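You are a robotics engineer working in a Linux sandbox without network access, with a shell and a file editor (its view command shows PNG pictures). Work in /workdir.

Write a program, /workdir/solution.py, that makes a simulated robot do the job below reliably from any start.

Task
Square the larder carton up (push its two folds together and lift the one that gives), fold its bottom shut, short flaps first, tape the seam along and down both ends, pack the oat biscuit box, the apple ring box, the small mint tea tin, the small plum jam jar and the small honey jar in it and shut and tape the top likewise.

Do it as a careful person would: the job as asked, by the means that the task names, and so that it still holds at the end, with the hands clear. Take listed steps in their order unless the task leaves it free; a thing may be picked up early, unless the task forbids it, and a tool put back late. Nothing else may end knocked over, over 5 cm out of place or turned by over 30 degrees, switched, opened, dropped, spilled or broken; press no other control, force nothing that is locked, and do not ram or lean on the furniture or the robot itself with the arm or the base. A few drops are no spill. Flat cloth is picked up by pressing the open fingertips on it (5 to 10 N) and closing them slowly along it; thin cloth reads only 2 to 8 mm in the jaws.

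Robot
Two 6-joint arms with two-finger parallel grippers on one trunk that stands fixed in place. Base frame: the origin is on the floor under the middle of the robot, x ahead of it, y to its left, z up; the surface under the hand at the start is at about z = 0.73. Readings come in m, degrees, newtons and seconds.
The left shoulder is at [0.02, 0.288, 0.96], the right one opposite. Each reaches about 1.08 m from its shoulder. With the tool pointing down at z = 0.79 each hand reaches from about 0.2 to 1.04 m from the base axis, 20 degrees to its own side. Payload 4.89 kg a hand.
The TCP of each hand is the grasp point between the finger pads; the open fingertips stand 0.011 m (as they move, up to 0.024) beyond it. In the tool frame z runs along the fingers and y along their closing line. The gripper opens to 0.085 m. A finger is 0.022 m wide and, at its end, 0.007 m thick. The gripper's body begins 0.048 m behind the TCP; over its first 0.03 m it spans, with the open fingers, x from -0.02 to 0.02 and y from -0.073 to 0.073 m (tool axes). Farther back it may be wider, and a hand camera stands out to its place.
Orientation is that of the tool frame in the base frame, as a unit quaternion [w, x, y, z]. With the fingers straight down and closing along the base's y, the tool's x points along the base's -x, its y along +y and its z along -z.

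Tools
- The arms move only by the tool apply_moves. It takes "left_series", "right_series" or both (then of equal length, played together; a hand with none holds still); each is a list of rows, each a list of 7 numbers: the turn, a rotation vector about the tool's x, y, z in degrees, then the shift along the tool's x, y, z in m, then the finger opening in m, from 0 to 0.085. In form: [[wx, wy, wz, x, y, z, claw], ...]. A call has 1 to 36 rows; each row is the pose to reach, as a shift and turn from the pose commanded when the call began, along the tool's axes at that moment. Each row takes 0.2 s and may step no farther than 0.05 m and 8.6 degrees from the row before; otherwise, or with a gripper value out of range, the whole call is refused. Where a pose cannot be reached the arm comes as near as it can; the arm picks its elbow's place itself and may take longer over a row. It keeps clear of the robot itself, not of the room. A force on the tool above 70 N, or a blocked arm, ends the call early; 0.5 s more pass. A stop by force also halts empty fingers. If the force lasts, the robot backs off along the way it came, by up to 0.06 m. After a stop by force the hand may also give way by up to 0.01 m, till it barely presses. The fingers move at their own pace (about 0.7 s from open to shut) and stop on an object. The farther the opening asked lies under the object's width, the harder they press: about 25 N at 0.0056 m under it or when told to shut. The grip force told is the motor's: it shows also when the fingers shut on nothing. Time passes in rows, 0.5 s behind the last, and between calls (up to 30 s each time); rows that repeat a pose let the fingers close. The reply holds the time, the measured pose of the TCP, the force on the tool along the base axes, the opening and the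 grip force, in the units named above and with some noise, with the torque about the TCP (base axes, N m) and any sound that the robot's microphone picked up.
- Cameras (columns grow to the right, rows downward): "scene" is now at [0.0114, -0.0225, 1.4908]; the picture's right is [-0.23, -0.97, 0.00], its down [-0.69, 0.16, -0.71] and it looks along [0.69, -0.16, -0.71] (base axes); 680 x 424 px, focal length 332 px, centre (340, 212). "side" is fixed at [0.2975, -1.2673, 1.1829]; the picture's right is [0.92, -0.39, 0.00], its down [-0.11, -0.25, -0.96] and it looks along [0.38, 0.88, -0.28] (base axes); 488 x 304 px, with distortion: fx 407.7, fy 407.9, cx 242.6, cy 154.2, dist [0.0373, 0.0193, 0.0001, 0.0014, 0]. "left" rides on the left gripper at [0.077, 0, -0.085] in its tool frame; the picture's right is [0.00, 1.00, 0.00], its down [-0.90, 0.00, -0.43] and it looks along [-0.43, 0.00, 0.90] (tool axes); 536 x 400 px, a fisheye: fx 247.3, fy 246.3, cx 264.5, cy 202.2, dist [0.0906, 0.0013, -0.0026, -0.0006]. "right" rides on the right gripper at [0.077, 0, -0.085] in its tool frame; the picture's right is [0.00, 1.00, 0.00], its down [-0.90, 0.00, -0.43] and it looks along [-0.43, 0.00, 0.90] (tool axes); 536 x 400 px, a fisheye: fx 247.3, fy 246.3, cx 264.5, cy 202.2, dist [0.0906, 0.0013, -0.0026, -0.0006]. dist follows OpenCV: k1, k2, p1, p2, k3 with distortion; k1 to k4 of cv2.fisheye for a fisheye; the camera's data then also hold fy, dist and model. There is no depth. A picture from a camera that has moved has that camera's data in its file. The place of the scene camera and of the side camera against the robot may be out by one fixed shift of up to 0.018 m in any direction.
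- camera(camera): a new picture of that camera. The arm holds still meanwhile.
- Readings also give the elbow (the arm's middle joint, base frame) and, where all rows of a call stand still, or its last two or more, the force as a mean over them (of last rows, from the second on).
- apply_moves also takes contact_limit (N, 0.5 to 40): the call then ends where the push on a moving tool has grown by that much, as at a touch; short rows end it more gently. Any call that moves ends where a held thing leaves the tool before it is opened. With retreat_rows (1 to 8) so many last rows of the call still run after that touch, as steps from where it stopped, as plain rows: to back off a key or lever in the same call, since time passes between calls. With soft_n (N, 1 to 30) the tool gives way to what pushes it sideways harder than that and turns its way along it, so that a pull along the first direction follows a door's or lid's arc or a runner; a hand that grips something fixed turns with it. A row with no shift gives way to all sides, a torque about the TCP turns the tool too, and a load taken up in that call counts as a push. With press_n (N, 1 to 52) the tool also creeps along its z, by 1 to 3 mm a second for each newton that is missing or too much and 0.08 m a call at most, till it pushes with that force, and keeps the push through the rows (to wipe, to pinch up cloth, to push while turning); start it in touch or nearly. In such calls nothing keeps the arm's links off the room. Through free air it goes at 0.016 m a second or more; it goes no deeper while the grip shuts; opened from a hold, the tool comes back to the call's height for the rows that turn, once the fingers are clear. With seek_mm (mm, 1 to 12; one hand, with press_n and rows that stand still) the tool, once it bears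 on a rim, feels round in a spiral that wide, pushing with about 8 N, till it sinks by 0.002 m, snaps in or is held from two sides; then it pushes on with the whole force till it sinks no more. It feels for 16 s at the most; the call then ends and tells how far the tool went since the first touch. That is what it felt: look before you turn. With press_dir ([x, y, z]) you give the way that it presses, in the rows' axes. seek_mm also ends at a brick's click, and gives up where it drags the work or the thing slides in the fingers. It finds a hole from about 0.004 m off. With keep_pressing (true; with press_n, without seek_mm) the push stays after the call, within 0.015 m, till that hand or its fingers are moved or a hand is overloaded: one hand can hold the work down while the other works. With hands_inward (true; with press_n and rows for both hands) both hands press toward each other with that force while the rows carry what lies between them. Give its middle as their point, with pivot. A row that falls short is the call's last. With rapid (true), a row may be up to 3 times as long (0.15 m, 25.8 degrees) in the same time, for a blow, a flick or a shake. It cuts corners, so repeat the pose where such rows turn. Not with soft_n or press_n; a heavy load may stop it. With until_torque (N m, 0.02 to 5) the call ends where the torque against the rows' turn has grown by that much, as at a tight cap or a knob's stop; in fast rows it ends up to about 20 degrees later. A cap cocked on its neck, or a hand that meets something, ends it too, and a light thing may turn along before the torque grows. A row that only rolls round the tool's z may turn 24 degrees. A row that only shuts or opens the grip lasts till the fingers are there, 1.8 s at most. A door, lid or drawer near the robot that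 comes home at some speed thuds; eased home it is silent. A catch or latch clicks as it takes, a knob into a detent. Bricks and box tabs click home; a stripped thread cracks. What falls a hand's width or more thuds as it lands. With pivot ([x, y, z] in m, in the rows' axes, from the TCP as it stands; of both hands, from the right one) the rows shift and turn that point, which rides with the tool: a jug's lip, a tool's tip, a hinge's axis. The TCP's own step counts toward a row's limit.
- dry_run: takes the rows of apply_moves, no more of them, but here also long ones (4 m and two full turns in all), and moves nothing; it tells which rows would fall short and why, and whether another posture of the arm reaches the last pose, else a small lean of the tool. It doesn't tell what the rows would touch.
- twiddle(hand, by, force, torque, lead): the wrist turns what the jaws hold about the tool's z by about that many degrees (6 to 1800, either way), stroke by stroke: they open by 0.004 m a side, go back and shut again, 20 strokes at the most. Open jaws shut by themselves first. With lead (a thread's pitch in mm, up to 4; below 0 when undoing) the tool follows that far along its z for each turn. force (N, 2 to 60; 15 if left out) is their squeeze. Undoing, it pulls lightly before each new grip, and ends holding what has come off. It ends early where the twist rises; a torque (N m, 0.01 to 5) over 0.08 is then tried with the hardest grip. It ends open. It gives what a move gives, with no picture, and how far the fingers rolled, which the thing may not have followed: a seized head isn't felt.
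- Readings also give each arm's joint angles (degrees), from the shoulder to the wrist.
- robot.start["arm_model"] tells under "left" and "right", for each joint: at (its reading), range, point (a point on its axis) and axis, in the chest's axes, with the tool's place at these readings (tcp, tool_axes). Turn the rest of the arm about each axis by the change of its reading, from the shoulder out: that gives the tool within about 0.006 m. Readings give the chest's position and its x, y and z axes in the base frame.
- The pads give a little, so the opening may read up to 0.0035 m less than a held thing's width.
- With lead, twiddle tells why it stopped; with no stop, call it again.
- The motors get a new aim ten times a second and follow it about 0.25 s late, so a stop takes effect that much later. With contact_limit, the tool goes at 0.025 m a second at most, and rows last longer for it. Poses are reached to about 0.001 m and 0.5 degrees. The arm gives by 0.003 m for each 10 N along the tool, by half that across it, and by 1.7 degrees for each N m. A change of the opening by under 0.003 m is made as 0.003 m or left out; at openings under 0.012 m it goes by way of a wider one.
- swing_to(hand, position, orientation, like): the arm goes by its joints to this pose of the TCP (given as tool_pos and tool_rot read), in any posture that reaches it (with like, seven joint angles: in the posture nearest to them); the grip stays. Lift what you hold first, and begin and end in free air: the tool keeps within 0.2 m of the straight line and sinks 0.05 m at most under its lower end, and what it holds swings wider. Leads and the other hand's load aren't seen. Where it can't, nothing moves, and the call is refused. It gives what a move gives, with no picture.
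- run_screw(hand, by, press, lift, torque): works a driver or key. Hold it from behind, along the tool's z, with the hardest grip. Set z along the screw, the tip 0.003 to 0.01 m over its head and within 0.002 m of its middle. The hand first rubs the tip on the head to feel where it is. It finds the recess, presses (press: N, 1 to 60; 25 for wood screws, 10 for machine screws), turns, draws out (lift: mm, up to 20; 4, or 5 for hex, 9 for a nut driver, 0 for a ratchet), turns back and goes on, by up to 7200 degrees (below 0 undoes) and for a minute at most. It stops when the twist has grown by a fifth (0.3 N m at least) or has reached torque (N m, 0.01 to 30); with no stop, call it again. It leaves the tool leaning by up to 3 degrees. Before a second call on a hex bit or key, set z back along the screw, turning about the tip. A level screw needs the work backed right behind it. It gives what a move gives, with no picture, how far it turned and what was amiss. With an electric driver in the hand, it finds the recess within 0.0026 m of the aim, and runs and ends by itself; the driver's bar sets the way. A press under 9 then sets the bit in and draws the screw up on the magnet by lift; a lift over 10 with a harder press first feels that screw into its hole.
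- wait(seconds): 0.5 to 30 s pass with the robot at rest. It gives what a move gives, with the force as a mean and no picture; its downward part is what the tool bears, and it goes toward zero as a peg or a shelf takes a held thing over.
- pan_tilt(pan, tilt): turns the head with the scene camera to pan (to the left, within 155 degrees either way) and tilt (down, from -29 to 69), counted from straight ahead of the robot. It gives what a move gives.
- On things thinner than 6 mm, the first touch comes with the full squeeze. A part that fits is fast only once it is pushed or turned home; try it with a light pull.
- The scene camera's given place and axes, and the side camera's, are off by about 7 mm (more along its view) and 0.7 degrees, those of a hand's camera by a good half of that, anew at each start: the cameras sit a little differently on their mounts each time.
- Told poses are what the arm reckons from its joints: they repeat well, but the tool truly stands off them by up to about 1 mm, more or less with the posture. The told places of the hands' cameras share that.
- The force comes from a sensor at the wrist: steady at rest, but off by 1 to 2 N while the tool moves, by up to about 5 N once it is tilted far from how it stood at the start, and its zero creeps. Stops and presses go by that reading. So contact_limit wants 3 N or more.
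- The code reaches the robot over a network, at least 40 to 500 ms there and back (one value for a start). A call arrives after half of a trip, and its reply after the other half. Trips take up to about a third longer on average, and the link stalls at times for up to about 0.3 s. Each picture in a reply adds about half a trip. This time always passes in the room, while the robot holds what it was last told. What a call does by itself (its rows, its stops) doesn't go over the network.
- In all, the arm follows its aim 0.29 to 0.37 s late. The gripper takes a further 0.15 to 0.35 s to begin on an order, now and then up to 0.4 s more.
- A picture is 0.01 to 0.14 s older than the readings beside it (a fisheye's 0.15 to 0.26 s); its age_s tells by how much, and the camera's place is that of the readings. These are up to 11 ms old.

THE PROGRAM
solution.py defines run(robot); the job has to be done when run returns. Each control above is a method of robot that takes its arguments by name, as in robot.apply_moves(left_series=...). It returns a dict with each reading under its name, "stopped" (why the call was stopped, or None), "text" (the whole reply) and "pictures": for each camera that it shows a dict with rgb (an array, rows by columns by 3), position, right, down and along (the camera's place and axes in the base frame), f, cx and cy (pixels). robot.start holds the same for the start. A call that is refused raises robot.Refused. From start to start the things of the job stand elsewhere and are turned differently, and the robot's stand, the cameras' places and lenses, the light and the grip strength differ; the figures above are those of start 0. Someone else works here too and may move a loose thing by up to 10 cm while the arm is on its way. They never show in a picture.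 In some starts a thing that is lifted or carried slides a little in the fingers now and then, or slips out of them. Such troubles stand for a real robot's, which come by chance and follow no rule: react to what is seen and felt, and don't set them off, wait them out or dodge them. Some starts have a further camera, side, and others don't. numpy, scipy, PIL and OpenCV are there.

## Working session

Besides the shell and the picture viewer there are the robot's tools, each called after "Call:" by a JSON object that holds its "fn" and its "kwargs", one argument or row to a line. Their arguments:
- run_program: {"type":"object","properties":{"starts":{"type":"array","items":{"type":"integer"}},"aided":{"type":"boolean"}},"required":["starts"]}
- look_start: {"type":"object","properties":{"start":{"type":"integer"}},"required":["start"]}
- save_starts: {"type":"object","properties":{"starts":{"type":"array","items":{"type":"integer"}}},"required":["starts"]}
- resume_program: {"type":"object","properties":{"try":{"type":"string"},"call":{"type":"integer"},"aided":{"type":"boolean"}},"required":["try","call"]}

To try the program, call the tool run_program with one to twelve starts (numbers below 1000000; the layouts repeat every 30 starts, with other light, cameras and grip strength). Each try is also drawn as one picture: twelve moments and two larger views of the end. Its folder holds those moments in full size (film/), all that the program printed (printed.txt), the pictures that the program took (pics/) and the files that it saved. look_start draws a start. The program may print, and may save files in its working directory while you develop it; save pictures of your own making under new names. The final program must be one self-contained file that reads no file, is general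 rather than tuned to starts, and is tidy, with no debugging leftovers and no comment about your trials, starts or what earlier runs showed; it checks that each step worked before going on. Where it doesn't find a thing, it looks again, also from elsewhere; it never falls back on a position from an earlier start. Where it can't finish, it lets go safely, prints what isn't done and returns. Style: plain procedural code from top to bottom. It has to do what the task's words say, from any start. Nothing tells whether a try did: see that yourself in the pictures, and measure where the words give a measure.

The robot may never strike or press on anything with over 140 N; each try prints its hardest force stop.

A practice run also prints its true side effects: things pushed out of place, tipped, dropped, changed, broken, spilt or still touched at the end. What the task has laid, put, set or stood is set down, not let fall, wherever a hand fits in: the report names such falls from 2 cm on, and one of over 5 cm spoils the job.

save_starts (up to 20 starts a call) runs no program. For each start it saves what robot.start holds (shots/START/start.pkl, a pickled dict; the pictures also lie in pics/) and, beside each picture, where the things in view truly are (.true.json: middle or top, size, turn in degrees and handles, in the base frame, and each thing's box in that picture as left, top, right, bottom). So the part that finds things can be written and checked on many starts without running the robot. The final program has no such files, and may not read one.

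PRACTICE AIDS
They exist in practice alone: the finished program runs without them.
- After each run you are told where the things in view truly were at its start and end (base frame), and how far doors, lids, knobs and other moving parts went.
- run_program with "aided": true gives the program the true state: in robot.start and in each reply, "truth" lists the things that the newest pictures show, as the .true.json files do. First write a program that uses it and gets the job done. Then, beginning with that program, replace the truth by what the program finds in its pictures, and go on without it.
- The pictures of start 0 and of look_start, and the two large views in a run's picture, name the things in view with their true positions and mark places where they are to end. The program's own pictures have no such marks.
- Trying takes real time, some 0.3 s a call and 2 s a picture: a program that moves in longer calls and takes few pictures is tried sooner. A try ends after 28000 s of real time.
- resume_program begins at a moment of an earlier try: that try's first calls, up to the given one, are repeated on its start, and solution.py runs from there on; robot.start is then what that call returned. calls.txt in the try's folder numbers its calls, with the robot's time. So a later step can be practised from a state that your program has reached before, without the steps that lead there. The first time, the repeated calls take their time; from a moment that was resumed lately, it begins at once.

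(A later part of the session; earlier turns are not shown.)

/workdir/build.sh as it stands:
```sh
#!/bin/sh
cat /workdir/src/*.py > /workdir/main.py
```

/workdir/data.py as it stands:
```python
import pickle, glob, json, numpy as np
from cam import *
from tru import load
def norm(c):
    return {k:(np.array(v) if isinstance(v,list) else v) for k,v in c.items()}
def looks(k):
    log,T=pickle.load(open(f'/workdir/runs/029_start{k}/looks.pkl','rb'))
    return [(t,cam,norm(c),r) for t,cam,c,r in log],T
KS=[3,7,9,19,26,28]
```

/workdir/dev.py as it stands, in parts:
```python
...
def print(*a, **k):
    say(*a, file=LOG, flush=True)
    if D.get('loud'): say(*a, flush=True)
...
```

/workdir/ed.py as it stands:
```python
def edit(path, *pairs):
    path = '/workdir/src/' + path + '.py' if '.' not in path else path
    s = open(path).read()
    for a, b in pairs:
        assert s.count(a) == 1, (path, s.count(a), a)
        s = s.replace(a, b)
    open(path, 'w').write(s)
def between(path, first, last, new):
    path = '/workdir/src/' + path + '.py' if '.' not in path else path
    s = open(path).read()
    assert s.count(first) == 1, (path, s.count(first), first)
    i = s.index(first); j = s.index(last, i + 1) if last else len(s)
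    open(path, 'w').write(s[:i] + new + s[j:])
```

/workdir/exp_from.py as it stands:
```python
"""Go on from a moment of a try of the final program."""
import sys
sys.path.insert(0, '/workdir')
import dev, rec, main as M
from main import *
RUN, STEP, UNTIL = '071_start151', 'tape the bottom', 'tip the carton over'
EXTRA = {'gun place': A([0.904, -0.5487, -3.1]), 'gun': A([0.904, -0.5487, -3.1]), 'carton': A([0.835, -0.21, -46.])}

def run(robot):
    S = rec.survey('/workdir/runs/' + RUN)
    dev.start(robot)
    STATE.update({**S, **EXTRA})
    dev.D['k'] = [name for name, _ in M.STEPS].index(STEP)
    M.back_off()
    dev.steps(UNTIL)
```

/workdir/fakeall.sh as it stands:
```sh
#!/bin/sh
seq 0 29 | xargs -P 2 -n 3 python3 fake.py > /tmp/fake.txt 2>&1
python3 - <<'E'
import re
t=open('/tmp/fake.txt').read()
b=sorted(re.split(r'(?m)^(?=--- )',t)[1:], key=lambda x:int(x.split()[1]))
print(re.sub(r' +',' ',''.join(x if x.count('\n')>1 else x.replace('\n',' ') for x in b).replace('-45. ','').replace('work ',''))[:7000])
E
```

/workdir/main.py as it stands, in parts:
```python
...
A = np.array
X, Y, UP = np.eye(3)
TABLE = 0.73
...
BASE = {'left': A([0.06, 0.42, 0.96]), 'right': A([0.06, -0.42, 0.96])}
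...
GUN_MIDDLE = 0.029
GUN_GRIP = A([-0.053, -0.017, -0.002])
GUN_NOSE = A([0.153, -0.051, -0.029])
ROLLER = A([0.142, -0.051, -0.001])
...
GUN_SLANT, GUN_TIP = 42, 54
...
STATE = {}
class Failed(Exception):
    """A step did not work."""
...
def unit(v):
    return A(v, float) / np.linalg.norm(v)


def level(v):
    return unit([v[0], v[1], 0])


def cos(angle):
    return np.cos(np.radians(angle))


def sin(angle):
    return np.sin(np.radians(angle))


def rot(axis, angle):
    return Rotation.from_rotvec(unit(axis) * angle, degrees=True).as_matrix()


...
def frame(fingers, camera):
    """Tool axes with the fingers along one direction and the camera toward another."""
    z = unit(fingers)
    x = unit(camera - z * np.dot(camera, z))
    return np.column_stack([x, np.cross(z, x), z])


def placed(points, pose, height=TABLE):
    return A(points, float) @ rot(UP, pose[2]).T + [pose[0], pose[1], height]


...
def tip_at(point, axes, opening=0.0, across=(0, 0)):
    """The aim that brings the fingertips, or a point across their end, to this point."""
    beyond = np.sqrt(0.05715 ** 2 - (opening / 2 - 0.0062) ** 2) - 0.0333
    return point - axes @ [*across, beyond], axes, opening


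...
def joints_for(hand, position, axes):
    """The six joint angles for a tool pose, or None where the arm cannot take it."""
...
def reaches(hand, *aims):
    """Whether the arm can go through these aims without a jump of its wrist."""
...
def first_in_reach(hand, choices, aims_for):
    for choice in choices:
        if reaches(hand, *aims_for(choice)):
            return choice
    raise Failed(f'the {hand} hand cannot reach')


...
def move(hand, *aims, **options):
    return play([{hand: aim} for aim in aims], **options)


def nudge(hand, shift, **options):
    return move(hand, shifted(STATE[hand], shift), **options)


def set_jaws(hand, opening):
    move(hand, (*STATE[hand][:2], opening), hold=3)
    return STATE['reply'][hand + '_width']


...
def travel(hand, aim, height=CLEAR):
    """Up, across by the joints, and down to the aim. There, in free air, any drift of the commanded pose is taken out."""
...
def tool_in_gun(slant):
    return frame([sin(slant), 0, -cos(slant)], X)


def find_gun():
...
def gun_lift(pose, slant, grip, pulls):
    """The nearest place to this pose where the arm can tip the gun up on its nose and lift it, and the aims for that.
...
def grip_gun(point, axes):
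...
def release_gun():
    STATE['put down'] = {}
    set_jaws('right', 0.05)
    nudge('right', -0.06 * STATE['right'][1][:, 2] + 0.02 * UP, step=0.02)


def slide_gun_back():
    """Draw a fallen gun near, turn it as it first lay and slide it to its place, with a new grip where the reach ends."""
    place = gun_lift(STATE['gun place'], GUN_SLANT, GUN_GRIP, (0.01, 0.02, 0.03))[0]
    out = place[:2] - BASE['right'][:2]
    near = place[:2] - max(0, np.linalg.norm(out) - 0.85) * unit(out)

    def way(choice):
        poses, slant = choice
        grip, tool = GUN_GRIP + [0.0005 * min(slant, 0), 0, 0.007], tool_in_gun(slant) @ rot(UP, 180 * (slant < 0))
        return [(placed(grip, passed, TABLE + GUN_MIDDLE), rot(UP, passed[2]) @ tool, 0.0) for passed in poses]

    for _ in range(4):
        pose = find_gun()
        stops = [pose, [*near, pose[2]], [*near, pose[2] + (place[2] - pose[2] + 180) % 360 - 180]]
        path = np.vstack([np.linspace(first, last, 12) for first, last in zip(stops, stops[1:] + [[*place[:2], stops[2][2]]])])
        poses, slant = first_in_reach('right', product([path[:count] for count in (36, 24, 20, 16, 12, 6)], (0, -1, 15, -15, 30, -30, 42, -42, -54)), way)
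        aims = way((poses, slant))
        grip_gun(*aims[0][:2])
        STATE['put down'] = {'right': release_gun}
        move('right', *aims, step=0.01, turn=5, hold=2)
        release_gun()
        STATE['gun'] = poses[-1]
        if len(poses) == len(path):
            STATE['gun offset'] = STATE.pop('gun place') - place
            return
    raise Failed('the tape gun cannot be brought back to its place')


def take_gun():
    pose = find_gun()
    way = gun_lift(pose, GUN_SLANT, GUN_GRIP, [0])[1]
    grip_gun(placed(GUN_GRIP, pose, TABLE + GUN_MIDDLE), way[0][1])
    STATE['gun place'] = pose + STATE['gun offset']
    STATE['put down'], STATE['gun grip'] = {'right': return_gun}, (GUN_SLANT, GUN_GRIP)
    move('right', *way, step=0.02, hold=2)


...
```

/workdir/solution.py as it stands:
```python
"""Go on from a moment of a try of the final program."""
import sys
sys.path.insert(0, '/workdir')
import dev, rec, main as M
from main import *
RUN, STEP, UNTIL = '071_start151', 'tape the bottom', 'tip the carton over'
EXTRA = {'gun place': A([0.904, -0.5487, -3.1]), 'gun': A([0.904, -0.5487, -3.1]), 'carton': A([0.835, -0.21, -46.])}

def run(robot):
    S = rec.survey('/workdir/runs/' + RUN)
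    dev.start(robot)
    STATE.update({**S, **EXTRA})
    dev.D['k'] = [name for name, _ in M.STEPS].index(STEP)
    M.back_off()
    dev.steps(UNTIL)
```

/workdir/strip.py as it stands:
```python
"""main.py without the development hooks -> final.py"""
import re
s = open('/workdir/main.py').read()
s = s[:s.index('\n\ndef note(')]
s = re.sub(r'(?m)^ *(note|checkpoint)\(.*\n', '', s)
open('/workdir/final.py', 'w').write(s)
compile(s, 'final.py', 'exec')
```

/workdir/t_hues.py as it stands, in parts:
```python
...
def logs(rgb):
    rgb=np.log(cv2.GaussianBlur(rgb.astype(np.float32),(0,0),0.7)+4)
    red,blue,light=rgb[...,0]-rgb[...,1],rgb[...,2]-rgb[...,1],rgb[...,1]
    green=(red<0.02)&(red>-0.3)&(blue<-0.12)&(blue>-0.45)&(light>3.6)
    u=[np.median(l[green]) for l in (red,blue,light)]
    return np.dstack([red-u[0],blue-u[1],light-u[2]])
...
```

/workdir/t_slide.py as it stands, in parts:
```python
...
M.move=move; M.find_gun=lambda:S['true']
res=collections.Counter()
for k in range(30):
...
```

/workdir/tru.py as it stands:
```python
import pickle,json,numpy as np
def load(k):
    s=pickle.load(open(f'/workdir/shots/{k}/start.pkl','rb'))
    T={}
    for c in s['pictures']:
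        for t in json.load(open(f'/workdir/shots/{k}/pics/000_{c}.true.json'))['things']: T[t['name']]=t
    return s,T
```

Call:
{"fn": "resume_program", "kwargs": {
  "try": "071_start151",
  "call": 106,
  "aided": true
}}

```text
start 151: the program ran to its end; ended at 506 s after 36 calls; force stops 0; side effects: none; picture: runs/074_start151/film.png
truly, at the start (base frame, m): larder carton middle [0.833, -0.198, 0.732], turned -103.0 degrees; oat biscuit box middle [0.837, 0.207, 0.761], turned -139.0 degrees; larder carton inside top [0.789, -0.188, 0.808], turned -103.0 degrees; apple ring box middle [0.913, 0.154, 0.765], turned -139.0 degrees; small mint tea tin middle [0.916, 0.276, 0.774], turned -139.0 degrees; small plum jam jar middle [0.846, 0.334, 0.771], turned -139.0 degrees; small honey jar middle [0.774, 0.271, 0.771], turned -139.0 degrees; larder carton back bottom flap middle [0.712, -0.324, 0.741], turned to 0.0 degrees (shut 90.0, open 0.0); larder carton right bottom flap middle [0.708, -0.359, 0.734], turned to -0.0 degrees (shut 90.0, open 0.0); larder carton back wall middle [0.799, -0.344, 0.741], turned to 178.0 degrees (shut 90.0, open 0.0); larder carton front bottom flap middle [0.746, -0.178, 0.732], turned to 0.0 degrees (shut 90.0, open 0.0); larder carton left bottom flap middle [0.758, -0.145, 0.738], turned to 0.0 degrees (shut 90.0, open 0.0); larder carton back top flap middle [0.885, -0.364, 0.741], turned to 0.0 degrees (shut 90.0, open 0.0); larder carton left wall middle [0.841, -0.164, 0.738], turned to 2.0 degrees (shut 90.0, open 0.0); larder goods board middle [0.869, 0.235, 0.735], turned -139.0 degrees; larder carton front top flap middle [0.919, -0.218, 0.732], turned to 0.0 degrees (shut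 90.0, open 0.0)
truly, at the end (base frame, m): larder carton middle [0.893, -0.155, 0.856], turned 132.0 degrees; oat biscuit box middle [0.837, 0.207, 0.761], turned -139.0 degrees; larder carton inside top [0.836, -0.207, 0.901], turned 132.0 degrees; apple ring box middle [0.913, 0.154, 0.765], turned -139.0 degrees; small mint tea tin middle [0.916, 0.276, 0.774], turned -139.0 degrees; small plum jam jar middle [0.846, 0.334, 0.771], turned -139.0 degrees; small honey jar middle [0.774, 0.271, 0.771], turned -139.0 degrees
truly, parts that move: larder carton back bottom flap turns from 90 (shut) to 0 (open) degrees: 0 at the start, 0 to 90.3 on the way, 52.7 at the end; larder carton right bottom flap turns from 90 (shut) to 0 (open) degrees: -0 at the start, -0 to 90 on the way, 87.8 at the end; larder carton back wall turns from 90 (shut) to 0 (open) degrees: 178 at the start, 90.9 to 178 on the way, 90.9 at the end; larder carton front bottom flap turns from 90 (shut) to 0 (open) degrees: 0 at the start, 0 to 90.3 on the way, 52.7 at the end; larder carton left bottom flap turns from 90 (shut) to 0 (open) degrees: 0 at the start, 0 to 90 on the way, 87.8 at the end; larder carton back top flap turns from 90 (shut) to 0 (open) degrees: 0 at the start, 0 to 1.5 on the way, 1.5 at the end; larder carton left wall turns from 90 (shut) to 0 (open) degrees: 2 at the start, 2 to 89.1 on the way, 89.1 at the end; larder carton front top flap turns from 90 (shut) to 0 (open) degrees: 0 at the start, 0 to 1 on the way, 1 at the end
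#10 tape the bottom: the right hand cannot reach
#17 tape the bottom: the right hand cannot reach
#24 tape the bottom: the right hand cannot reach
#31 tape the bottom: the right hand cannot reach
GAVE UP tape the bottom
```

```bash
cd /workdir; grep -vE 'truth b[bt]f|truth [frl][bt]f' runs/074_start151/log.txt | cut -c1-190 | head -14; cat > /tmp/t.py <<'E'
import sys; sys.path.insert(0,'/workdir')
from main import *
pose=A([0.9857,-0.5205,131.1]); print(BASE)
for slant in (-15,-30,-42,-54):
    grip, tool = GUN_GRIP + [0.0005 * min(slant, 0), 0, 0.007], tool_in_gun(slant) @ rot(UP, 180 * (slant < 0))
    for p in (pose,[0.95,-0.53,131.1],[0.904,-0.545,131.1]):
        print(slant,p,joints_for('right',placed(grip, p, TABLE + GUN_MIDDLE), rot(UP, p[2]) @ tool))
E
python /tmp/t.py
```

```text
  #0 0s calibration: [0.8318 -0.1993 -103.4] [2.6 -0.7789 3.7] [0.6388 -0.1353 0.534] (0.9122 0.7295 0.7023) (0.8015 0.6905 0.6273) 
  #0 0s survey: [0.8953 -0.5274 -2.7] [0.84 -0.21 -46.0] [0.87 0.31 0.73] 
  #3 409s arrived: left [-1.0 -3.1 0.2] [0.5729 -0.6875 0.3438] 
== tape the bottom (call 5, 416s, cpu 7)
  #7 423s gun: [1.0 -0.5816 121.2] 0.884  heard: thud
     truth blue tape gun [1.024, -0.582, 0.759] 120.0
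  #10 437s gun: [1.0 -0.5806 120.4] 0.9735 
     truth blue tape gun [1.024, -0.582, 0.759] 120.0
FAILED at #10 tape the bottom: Failed('the right hand cannot reach') @tape:1236 slide_gun_back:1002 first_in_reach:151
  #17 455s gun: [1.0 -0.5812 120.5] 0.9289 
     truth blue tape gun [1.024, -0.582, 0.759] 120.0
FAILED at #17 tape the bottom: Failed('the right hand cannot reach') @tape:1236 slide_gun_back:1002 first_in_reach:151
  #24 475s gun: [1.0 -0.5811 120.5] 0.9315 
     truth blue tape gun [1.024, -0.582, 0.759] 120.0
{'left': array([0.06, 0.42, 0.96]), 'right': array([ 0.06, -0.42,  0.96])}
-15 [  0.9857  -0.5205 131.1   ] None
-15 [0.95, -0.53, 131.1] [ -14.65494354   77.34547293   23.97929936  113.81398077   98.37469952
 -146.67293954]
-15 [0.904, -0.545, 131.1] [ -16.40898774   67.26176783   45.00911091  125.00625635   97.99166999
 -148.40226457]
-30 [  0.9857  -0.5205 131.1   ] [ -11.64282633   82.439154     19.94915124  127.06842093  107.61965279
 -146.62661767]
-30 [0.95, -0.53, 131.1] [ -12.74167403   73.3075994    39.30857431  137.60859563  107.15809413
 -147.67159039]
-30 [0.904, -0.545, 131.1] [ -14.48083018   66.00238634   55.06124929  146.53071064  106.41672757
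 -149.31486627]
-42 [  0.9857  -0.5205 131.1   ] [ -10.24866606   81.80706727   28.21987285  145.14108375  114.70367155
 -149.27547593]
-42 [0.95, -0.53, 131.1] [ -11.32448312   74.4889827    44.15339234  154.15461702  114.08178439
 -150.23938747]
-42 [0.904, -0.545, 131.1] [ -13.04409618   68.00432268   58.69878443  162.82398689  113.07541657
 -151.76082252]
-54 [  0.9857  -0.5205 131.1   ] [  -9.0767354    85.90355604   27.66845401  160.16182092  121.20569056
 -153.88920058]
-54 [0.95, -0.53, 131.1] [ -10.12954424   78.70487231   43.7145957   169.43924922  120.43815011
 -154.72834772]
-54 [0.904, -0.545, 131.1] [ -11.82710922   72.45362045   58.28489868  178.41741566  119.18953137
 -156.05392264]
```

```bash
cd /workdir; sed -n '/^def tip_at/,/^def [a-z]*(/p' main.py | head -12; cat > /tmp/e1.py <<'E'
s=open('/workdir/src/e_tape.py').read()
a=s.index('def slide_gun_back():'); b=s.index('def take_gun():')
s=s[:a]+'''def draw_gun_near(pose, near):
    """Pinch the knob in the middle of the gun's roll, and slide the gun by it."""
    knob, shift = placed(GUN_KNOB, pose), np.append(near - pose[:2], 0)
    out = level(knob - BASE['right'])

    def way(lean):
        axes = frame(sin(lean) * out - cos(lean) * UP, UP)
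        return [(tip_at(point, axes, 0.026, (-0.011, 0))[0], axes, 0.044) for point in (knob + 0.015 * UP, knob, knob + shift)]
    travel('right', way(first_in_reach('right', range(30, 66, 5), way))[0], 0.95)
    nudge('right', -0.022 * UP, step=0.002, touch=4)
    nudge('right', 0.001 * UP)
    if set_jaws('right', 0) > 0.015:
        nudge('right', shift, step=0.01, hold=2)
        STATE['gun'] = pose + shift
    release_gun()


def slide_gun_back():
    """Draw a fallen gun near, turn it as it first lay and slide it to its place, with a new grip where the reach ends."""
    place = gun_lift(STATE['gun place'], GUN_SLANT, GUN_GRIP, (0.01, 0.02, 0.03))[0]
    out = place[:2] - BASE['right'][:2]
    near = place[:2] - max(0, np.linalg.norm(out) - 0.85) * unit(out)

    def way(poses, slant):
        grip, tool = GUN_GRIP + [0.0005 * min(slant, 0), 0, 0.007], tool_in_gun(slant) @ rot(UP, 180 * (slant < 0))
        return [(placed(grip, passed, TABLE + GUN_MIDDLE), rot(UP, passed[2]) @ tool, 0.0) for passed in poses]

    for _ in range(4):
        pose = find_gun()
        yaw = pose[2] + (place[2] - pose[2] + 180) % 360 - 180
        stops = [pose, [*near, pose[2]], [*near, yaw], [*place[:2], yaw]]
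        path = np.vstack([np.linspace(first, last, 12) for first, last in zip(stops, stops[1:])])
        ways = (way(path[:count], slant) for count in (36, 24, 20, 16, 12) for slant in (0, -1, 15, -15, 30, -30, 42, -42))
        aims = next((aims for aims in ways if reaches('right', *aims)), None)
        if aims is None:
            draw_gun_near(pose, near)
            continue
        grip_gun(*aims[0][:2])
        STATE['put down'] = {'right': release_gun}
        move('right', *aims, step=0.01, turn=5, hold=2)
        release_gun()
        STATE['gun'] = path[len(aims) - 1]
        if len(aims) == len(path):
            STATE['gun offset'] = STATE.pop('gun place') - place
            return
    raise Failed('the tape gun cannot be brought back to its place')


'''+s[b:]
open('/workdir/src/e_tape.py','w').write(s)
import sys; sys.path.insert(0,'/workdir')
from ed import edit
edit('a_base',("GUN_NOSE = ","GUN_KNOB = A([0.036, 0.008, 0.0515])\nGUN_NOSE = "))
s=open('/workdir/t_slide.py').read()
s=s.replace("res=collections.Counter()","M.travel=lambda *a:None; M.set_jaws=lambda *a:0.026\ndef nudge(h,sh,**k):\n    if sh[2]==0: S['true']=S['true']+sh; S['n']+=10\nM.nudge=nudge\nres=collections.Counter()")
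open('/workdir/t_slide.py','w').write(s)
E
python /tmp/e1.py; ./build.sh; python t_slide.py
```

```text
def tip_at(point, axes, opening=0.0, across=(0, 0)):
    """The aim that brings the fingertips, or a point across their end, to this point."""
    beyond = np.sqrt(0.05715 ** 2 - (opening / 2 - 0.0062) ** 2) - 0.0333
    return point - axes @ [*across, beyond], axes, opening


def shifted(aim, shift):
0.5 {1: 4}
0.55 {1: 6}
0.6 {1: 22}
0.65 {1: 45}
0.7 {1: 81}
0.75 {1: 126}
0.8 {1: 114}
0.85 {1: 82}
0.9 {1: 50, 2: 3, 11: 1}
0.95 {-1: 6, 1: 10, 2: 8, 11: 3}
1.0 {-1: 9, 1: 9, 2: 3, 11: 4, 12: 1}
1.05 {-1: 6, 1: 2}
1.1 {-1: 3}
1.15 {-1: 2}
```

Call:
{"fn": "resume_program", "kwargs": {
  "try": "074_start151",
  "call": 112,
  "aided": true
}}

```text
start 151: the program ran to its end; ended at 807 s after 109 calls; force stops 0; side effects: none; picture: runs/075_start151/film.png
truly, at the start (base frame, m): larder carton middle [0.833, -0.198, 0.732], turned -103.0 degrees; oat biscuit box middle [0.837, 0.207, 0.761], turned -139.0 degrees; larder carton inside top [0.789, -0.188, 0.808], turned -103.0 degrees; apple ring box middle [0.913, 0.154, 0.765], turned -139.0 degrees; small mint tea tin middle [0.916, 0.276, 0.774], turned -139.0 degrees; small plum jam jar middle [0.846, 0.334, 0.771], turned -139.0 degrees; small honey jar middle [0.774, 0.271, 0.771], turned -139.0 degrees; larder carton back bottom flap middle [0.712, -0.324, 0.741], turned to 0.0 degrees (shut 90.0, open 0.0); larder carton right bottom flap middle [0.708, -0.359, 0.734], turned to -0.0 degrees (shut 90.0, open 0.0); larder carton back wall middle [0.799, -0.344, 0.741], turned to 178.0 degrees (shut 90.0, open 0.0); larder carton front bottom flap middle [0.746, -0.178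, 0.732], turned to 0.0 degrees (shut 90.0, open 0.0); larder carton left bottom flap middle [0.758, -0.145, 0.738], turned to 0.0 degrees (shut 90.0, open 0.0); larder carton back top flap middle [0.885, -0.364, 0.741], turned to 0.0 degrees (shut 90.0, open 0.0); larder carton left wall middle [0.841, -0.164, 0.738], turned to 2.0 degrees (shut 90.0, open 0.0); larder goods board middle [0.869, 0.235, 0.735], turned -139.0 degrees; larder carton front top flap middle [0.919, -0.218, 0.732], turned to 0.0 degrees (shut 90.0, open 0.0)
truly, at the end (base frame, m): larder carton middle [0.894, -0.154, 0.856], turned 133.0 degrees; oat biscuit box middle [0.837, 0.207, 0.761], turned -139.0 degrees; larder carton inside top [0.837, -0.206, 0.901], turned 133.0 degrees; apple ring box middle [0.913, 0.154, 0.765], turned -139.0 degrees; small mint tea tin middle [0.916, 0.276, 0.774], turned -139.0 degrees; small plum jam jar middle [0.846, 0.334, 0.771], turned -139.0 degrees; small honey jar middle [0.774, 0.271, 0.771], turned -139.0 degrees; larder carton back bottom flap middle [0.807, -0.231, 0.907], turned to 90.2 degrees (shut 90.0, open 0.0); larder carton left bottom flap middle [0.887, -0.26, 0.903], turned to 90.0 degrees (shut 90.0, open 0.0); larder carton front bottom flap middle [0.865, -0.18, 0.907], turned to 90.3 degrees (shut 90.0, open 0.0); larder carton right bottom flap middle [0.786, -0.152, 0.903], turned to 90.0 degrees (shut 90.0, open 0.0); larder carton back wall middle [0.779, -0.257, 0.856], turned to 90.8 degrees (shut 90.0, open 0.0); larder carton left wall middle [0.912, -0.288, 0.856], turned to 89.2 degrees (shut 90.0, open 0.0); larder carton right wall middle [0.76, -0.124, 0.856], turned to 89.2 degrees (shut 90.0, open 0.0); larder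 carton back top flap middle [0.78, -0.257, 0.768], turned to 0.8 degrees (shut 90.0, open 0.0); larder carton right top flap middle [0.761, -0.123, 0.772], turned to -0.0 degrees (shut 90.0, open 0.0)
truly, parts that move: larder carton back bottom flap turns from 90 (shut) to 0 (open) degrees: 0 at the start, 0 to 90.3 on the way, 90.2 at the end; larder carton right bottom flap turns from 90 (shut) to 0 (open) degrees: -0 at the start, -0 to 90 on the way, 90 at the end; larder carton back wall turns from 90 (shut) to 0 (open) degrees: 178 at the start, 90.8 to 178 on the way, 90.8 at the end; larder carton front bottom flap turns from 90 (shut) to 0 (open) degrees: 0 at the start, 0 to 90.3 on the way, 90.3 at the end; larder carton left bottom flap turns from 90 (shut) to 0 (open) degrees: 0 at the start, 0 to 90 on the way, 90 at the end; larder carton back top flap turns from 90 (shut) to 0 (open) degrees: 0 at the start, 0 to 1.5 on the way, 0.8 at the end; larder carton left wall turns from 90 (shut) to 0 (open) degrees: 2 at the start, 2 to 89.2 on the way, 89.2 at the end; larder carton front top flap turns from 90 (shut) to 0 (open) degrees: 0 at the start, 0 to 1.5 on the way, 1.5 at the end
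#79 tape the bottom: it slipped out of the fingers
```

```bash
cd /workdir; grep -vE 'truth b[bt]f|truth [frl][bt]f|roll:|truth blue' runs/075_start151/log.txt | cut -c1-150 | tail -n +3 | head -50; cat > /tmp/t.py <<'E'
import sys; sys.path.insert(0,'/workdir')
from main import *
for lean in range(30,66,5):
    out=rot(UP,-10)@X; axes = frame(sin(lean) * out - cos(lean) * UP, UP)
    ok=[r for r in np.arange(0.7,1.2,0.01) if reaches('right',tip_at(BASE['right']*[1,1,0]+r*out+0.79*UP,axes,0.026,(-0.011,0)))]
    print(lean,(round(min(ok),2),round(max(ok),2)) if ok else None, joints_for('right',BASE['right']*[1,1,0]+0.9*out+0.8*UP,axes).round())
E
python /tmp/t.py
```

```text
== tape the bottom (call 2, 440s, cpu 10)
  #4 447s gun: [1.0 -0.5813 121.3] 0.8785 
  #7 463s gun: [1.0 -0.5808 120.3] 0.9729 
     moved lue tape gun by [-0.128 0.035 0] to [0.896, -0.547, 0.759] 120.0 0
  #17 494s gun: [0.8933 -0.5467 120.3] 0.9317 
  #20 510s gun grip: 0.0221 [-0.3 -0.4 -0.2] 
  #26 532s carton: [0.834 -0.2064 -47.8 55.2 53.3] 0.9287 
  #27 540s arrived: right [0 3.9 -2.0] [0.1146 0.2292 -0.2292] 
  #31 555s long flaps held: 17.1 [1.6 -1.0 14.6] 
  #33 561s carton: [0.8351 -0.2066 -48.1] 0.7875 
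  #35 566s gun: [0.8928 -0.5443 -3.1] 0.9369 
  #38 578s gun grip: 0.0223 [0.4 -1.8 0] 
== gun in hand (call 39, 585s, cpu 28)
     moved lue tape gun by [-0.023 -0.032 0.345] to [0.873, -0.579, 1.104] -133.0 89
  #42 596s in hand: 41.2 [-55.1 -19.8 -2.8] 0.8799 
     moved lue tape gun by [0.067 0.253 -0.024] to [0.94, -0.326, 1.08] -130.0 90
  #44 600s seam: 0.0025 0.8469 tape 2.082e-17 0.5638 
  #60 STOP stopped in row 4 (left hand): the held thing left the tool; the commanded pose is now the measured one
  #63 654s carton held: 16.1 [-1.8 0.4 12.6] 
     moved lue tape gun by [-0.206 0.231 0.047] to [0.734, -0.095, 1.127] -52.0 89
  #78 694s in hand: 39.9 [-54.9 -18.1 -2.9] 0.8125 
  #79 STOP stopped in row 16 (right hand): the held thing left the tool; the commanded pose is now the measured one
FAILED at #79 tape the bottom: Failed('it slipped out of the fingers') @tape:1267 return_gun:1067 move:215 play:208
     moved lue tape gun by [0.258 -0.438 -0.368] to [0.992, -0.533, 0.759] 123.0 0
  #87 720s gun: [0.99 -0.5326 124.2] 0.897  heard: thud
  #90 735s gun: [0.9909 -0.5321 123.1] 0.9651 
  #93 749s gun grip: 0.0221 [-0.5 -0.1 -0.6] 
     moved lue tape gun by [-0.1 -0.013 0] to [0.892, -0.546, 0.759] 88.0 0
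  #99 771s gun: [0.8897 -0.5452 88.8] 0.9253 
  #102 786s gun grip: 0.0221 [-0.1 -1.4 0] 
  #108 805s carton: [0.8355 -0.2056 -47.9] 0.7503 
  #109 805s taped: 0.008827 1.0 
== tip the carton over (call 109, 805s, cpu 43)
30 (np.float64(0.7), np.float64(0.95)) [-20.  58.  67. 155.  85. 171.]
35 (np.float64(0.7), np.float64(0.93)) [-20.  58.  71. 163.  84. 172.]
40 (np.float64(0.7), np.float64(0.9)) [-20.  58.  73. 171.  83. 172.]
45 (np.float64(0.7), np.float64(0.86)) [-21.  59.  75. 179.  83. 172.]
50 (np.float64(0.7), np.float64(0.82)) [-21.  61.  76. 187.  82. 173.]
55 (np.float64(0.7), np.float64(0.77)) [-21.  63.  77. 194.  81. 174.]
60 (np.float64(0.7), np.float64(0.71)) [-21.  65.  77. 201.  80. 174.]
65 None [-21.  67.  77. 208.  80. 175.]
```

```bash
cd /workdir; cat > /tmp/e1.py <<'E'
import sys; sys.path.insert(0,'/workdir')
from ed import edit
edit('e_tape',('''    def way(lean):
        axes = frame(sin(lean) * out - cos(lean) * UP, UP)
        return [(tip_at(point''','''    def way(choice):
        lean, bearing = choice
        axes = frame(sin(lean) * rot(UP, bearing) @ out - cos(lean) * UP, UP)
        return [(tip_at(point'''),
("first_in_reach('right', range(30, 66, 5), way))[0], 0.95)","first_in_reach('right', product(range(30, 66, 5), (0, 15, -15)), way))[0], 0.95)"))
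E
python /tmp/e1.py; ./build.sh; python t_slide.py
```

```text
0.5 {1: 4}
0.55 {1: 6}
0.6 {1: 22}
0.65 {1: 45}
0.7 {1: 81}
0.75 {1: 126}
0.8 {1: 114}
0.85 {1: 82}
0.9 {1: 50, 2: 3, 11: 1}
0.95 {1: 10, 2: 8, 11: 8, 12: 1}
1.0 {-1: 1, 1: 9, 2: 3, 11: 12, 12: 1}
1.05 {1: 2, 11: 4, 12: 2}
1.1 {-1: 1, 11: 1, 12: 1}
1.15 {-1: 2}
```

```bash
cd /workdir; grep -n "STATE.update\|begin" fake.py | head -5; ./fakeall.sh | head -c 1300; echo; grep -ciE 'cannot|!!|error' /tmp/fake.txt; python strip.py; cp final.py solution.py; rm -rf src_076; cp -r src src_076
```

```text
10
```

```bash
cd /workdir; tail -12 /tmp/fake.txt | cut -c1-200; grep -n "STATE\[\|S\[" fake.py | head -20 | cut -c1-220
```

```text
    for k in map(int, sys.argv[1:]) if sys.argv[1:] else range(30): job(k)
                                                                    ~~~^^^
  File "/workdir/fake.py", line 139, in job
    step()
    ~~~~^^
  File "main.py", line 1483, in pack
    pack_first(names)
    ~~~~~~~~~~^^^^^^^
  File "main.py", line 1467, in pack_first
    for least in (0.004 + 0.0015 * len(STATE['knocks']), 0.001):
                                       ~~~~~^^^^^^^^^^
KeyError: 'knocks'
6:src = re.sub(r"raise Failed\((?!f?'the [^\n]*(cannot reach|out of reach))", "(", src).replace("> highest +", "> 1 + highest +").replace("nudge(hand, -0.035 * UP, step=0.002", "nudge(hand, -0.048 * UP, step=0.002").repl
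36:        q = M.joints_for(h, *S[h][:2])
43:        sp[h] = spheres(h, S[h])
53:            g = S['gun']; Rg = M.rot(UP, g[2]); Q = P - M.placed([0.036, 0.008, 0], g)
56:            c = S['carton']; top = 0.18 if 'bottom' in W['step'] or 'pack' in W['step'] else 0.108
74:    for h in way[0]: S['reply'][h + '_width'] = S[h][2]
75:    S['heard'] += 'rip snap' if abs(W.get('lean', 0)) < 99 else ''
80:M.read_aim = lambda h: S[h]
90:    return (1.0 if tuple(want) == tuple(angles) else 0.9), np.append(S['carton'], angles)
103:        c = S['carton']
121:    if ok: W['goods'][thing['name']] = S['goods'][thing['name']]
130:        w, x, y, z = s[h + '_tool_rot']; S[h] = A(s[h + '_tool_pos']), M.Rotation.from_quat([x, y, z, w]).as_matrix(), 0.085
131:    S['gun'] = C[k][1]
140:            if name.startswith('stand'): S['carton'] = S['carton'] + OFF
143:            if name.startswith('stand'): S['carton'] = S['work']
144:    print(f"--- {k} work {S['work'].round(2)} t={W['time']:.0f} cpu={time.process_time() - t0:.0f}", len(W['log']), *[l for l in W['log'] if '0.008' in l or re.search(r', -?20, ', l) or re.search(r', -?4[08], ', l)])
```

```bash
cd /workdir && cat fakeall.sh && sed -n 100,175p fake.py && grep -n "^def " src/f_pack.py && cmp solution.py final.py && echo same
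```

```text
#!/bin/sh
seq 0 29 | xargs -P 2 -n 3 python3 fake.py > /tmp/fake.txt 2>&1
python3 - <<'E'
import re
t=open('/tmp/fake.txt').read()
b=sorted(re.split(r'(?m)^(?=--- )',t)[1:], key=lambda x:int(x.split()[1]))
print(re.sub(r' +',' ',''.join(x if x.count('\n')>1 else x.replace('\n',' ') for x in b).replace('-45. ','').replace('work ',''))[:7000])
E
    if W.get('step', '').startswith('pack'):
        f = C[W['k']][0]; l = (t['grid'] - [*f[:2], 0]) @ M.rot(UP, f[2])
        t['bare'] = t['bare'] | ((np.abs(l[..., 0] - 0.074) < 0.21) & (np.abs(l[..., 1]) < 0.15) & t['top'])
        c = S['carton']
        for share in np.linspace(0, 0.18 / 0.76, 8):
            l = (t['grid'] + share * (view['eye'] - t['grid']) - [*c[:2], 0]) @ M.rot(UP, c[2])
            t['bare'] &= ~((np.abs(l[..., 0]) < 0.116) & (np.abs(l[..., 1]) < 0.082))
    return t
M.table_map = table_map
M.calibrate0 = M.calibrate
M.find_goods = lambda view, names, near: {n: W['goods'][n] for n in names if n in W['goods']}
M.blotted = lambda view, points: view
M.match = lambda view, thing, *a: thing
pick0, let_go0 = M.pick, M.let_go
def pick(hand, thing, grip):
    W['goods'].pop(thing['name'], None); W['log'].append(f"{thing['name'][:3]}:{hand[0]}{grip}")
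    return pick0(hand, thing, grip)
M.pick = pick
mv0 = M.move_to_bare_table
def mv(thing, table):
    ok = mv0(thing, table)
    if ok: W['goods'][thing['name']] = S['goods'][thing['name']]
    return ok
M.move_to_bare_table = mv
def job(k, tol=0.005, only=None):
    s, T = load(k); W.update(k=k, folds={}, out={}, q={}, step='survey', tol=tol, time=0, log=[])
    W['view'] = M.develop(norm(s['pictures']['scene'])); W['table'] = M.table_map(W['view'])
    W['goods'] = {w['name']: dict(w, pose=A([*t['centre'][:2], t['yaw'] * (w['turn'] > 0)]), stand=0.01, score=1, coloured=True) for w in M.UPRIGHT for m, t in T.items() if m.endswith(w['name']) and 'goal' not in m}
    S.clear(); S.update({'put down': {}, 'heard': '', 'tabs': set(), 'push': 43, 'shoves': [], 'goods': {}, 'gun offset': np.zeros(3), 'robot': None, 'reply': dict(s), 'laden': [], 'scene shift': np.zeros(3), 'mount': {c: np.zeros(6) for c in ('scene', 'left', 'right')}})
    for h in M.BASE:
        w, x, y, z = s[h + '_tool_rot']; S[h] = A(s[h + '_tool_pos']), M.Rotation.from_quat([x, y, z, w]).as_matrix(), 0.085
    S['gun'] = C[k][1]
    M.find_on_table = lambda name, *a: (M.park('left', 'right'), C[k][0] if 'carton' in name else C[k][1])[1]
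    M.agreement = lambda *a: 1.0
    errs = []
    import time; t0 = time.process_time()
    for name, step in M.STEPS:
        W['step'] = name
        try:
            step()
            if name.startswith('stand'): S['carton'] = S['carton'] + OFF
        except M.Failed as e:
            errs.append(f'{name}: {e} @' + ' '.join(f'{f.name}:{f.lineno}' for f in traceback.extract_tb(e.__traceback__)[2:-1]))
            if name.startswith('stand'): S['carton'] = S['work']
    print(f"--- {k} work {S['work'].round(2)} t={W['time']:.0f} cpu={time.process_time() - t0:.0f}", len(W['log']), *[l for l in W['log'] if '0.008' in l or re.search(r', -?20, ', l) or re.search(r', -?4[08], ', l)])
    for e in errs: print('    !!', e)
    for key, (v, line) in W['out'].items():
        if not (key[0].startswith('pack') and key[-1] == 'carton' and v > -0.0025) and not errs and key[0] != 'tape the top': print('      ', *key, f'{v * 1000:.0f}', line)
if __name__ == '__main__':
    for k in map(int, sys.argv[1:]) if sys.argv[1:] else range(30): job(k)
3:def over_carton(point):
7:def glance_at_goods(names, spot, swivel):
18:def look_at_goods(names):
33:def room(hand, aim, name):
51:def width_of(thing, yaw):
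55:def grasp_of(thing, yaw, lean, tilt=0, slack=0.02):
63:def grips(hand, thing, least, leans, tilts=(0,), slacks=(0.02, 0.008), by_ends=False):
77:def packing_leans(name):
82:def pick(hand, thing, grip):
109:def let_go(hand, name):
114:def set_down(hand, name, aim):
128:def packing_aim(thing, foot, lean, up):
139:def put_in_carton(thing, foot, lean):
154:def move_to_bare_table(thing, table, least):
176:def make_way(thing, least):
183:def fell_into_carton(name):
191:def pack_first(names):
206:def pack(names):
same
```

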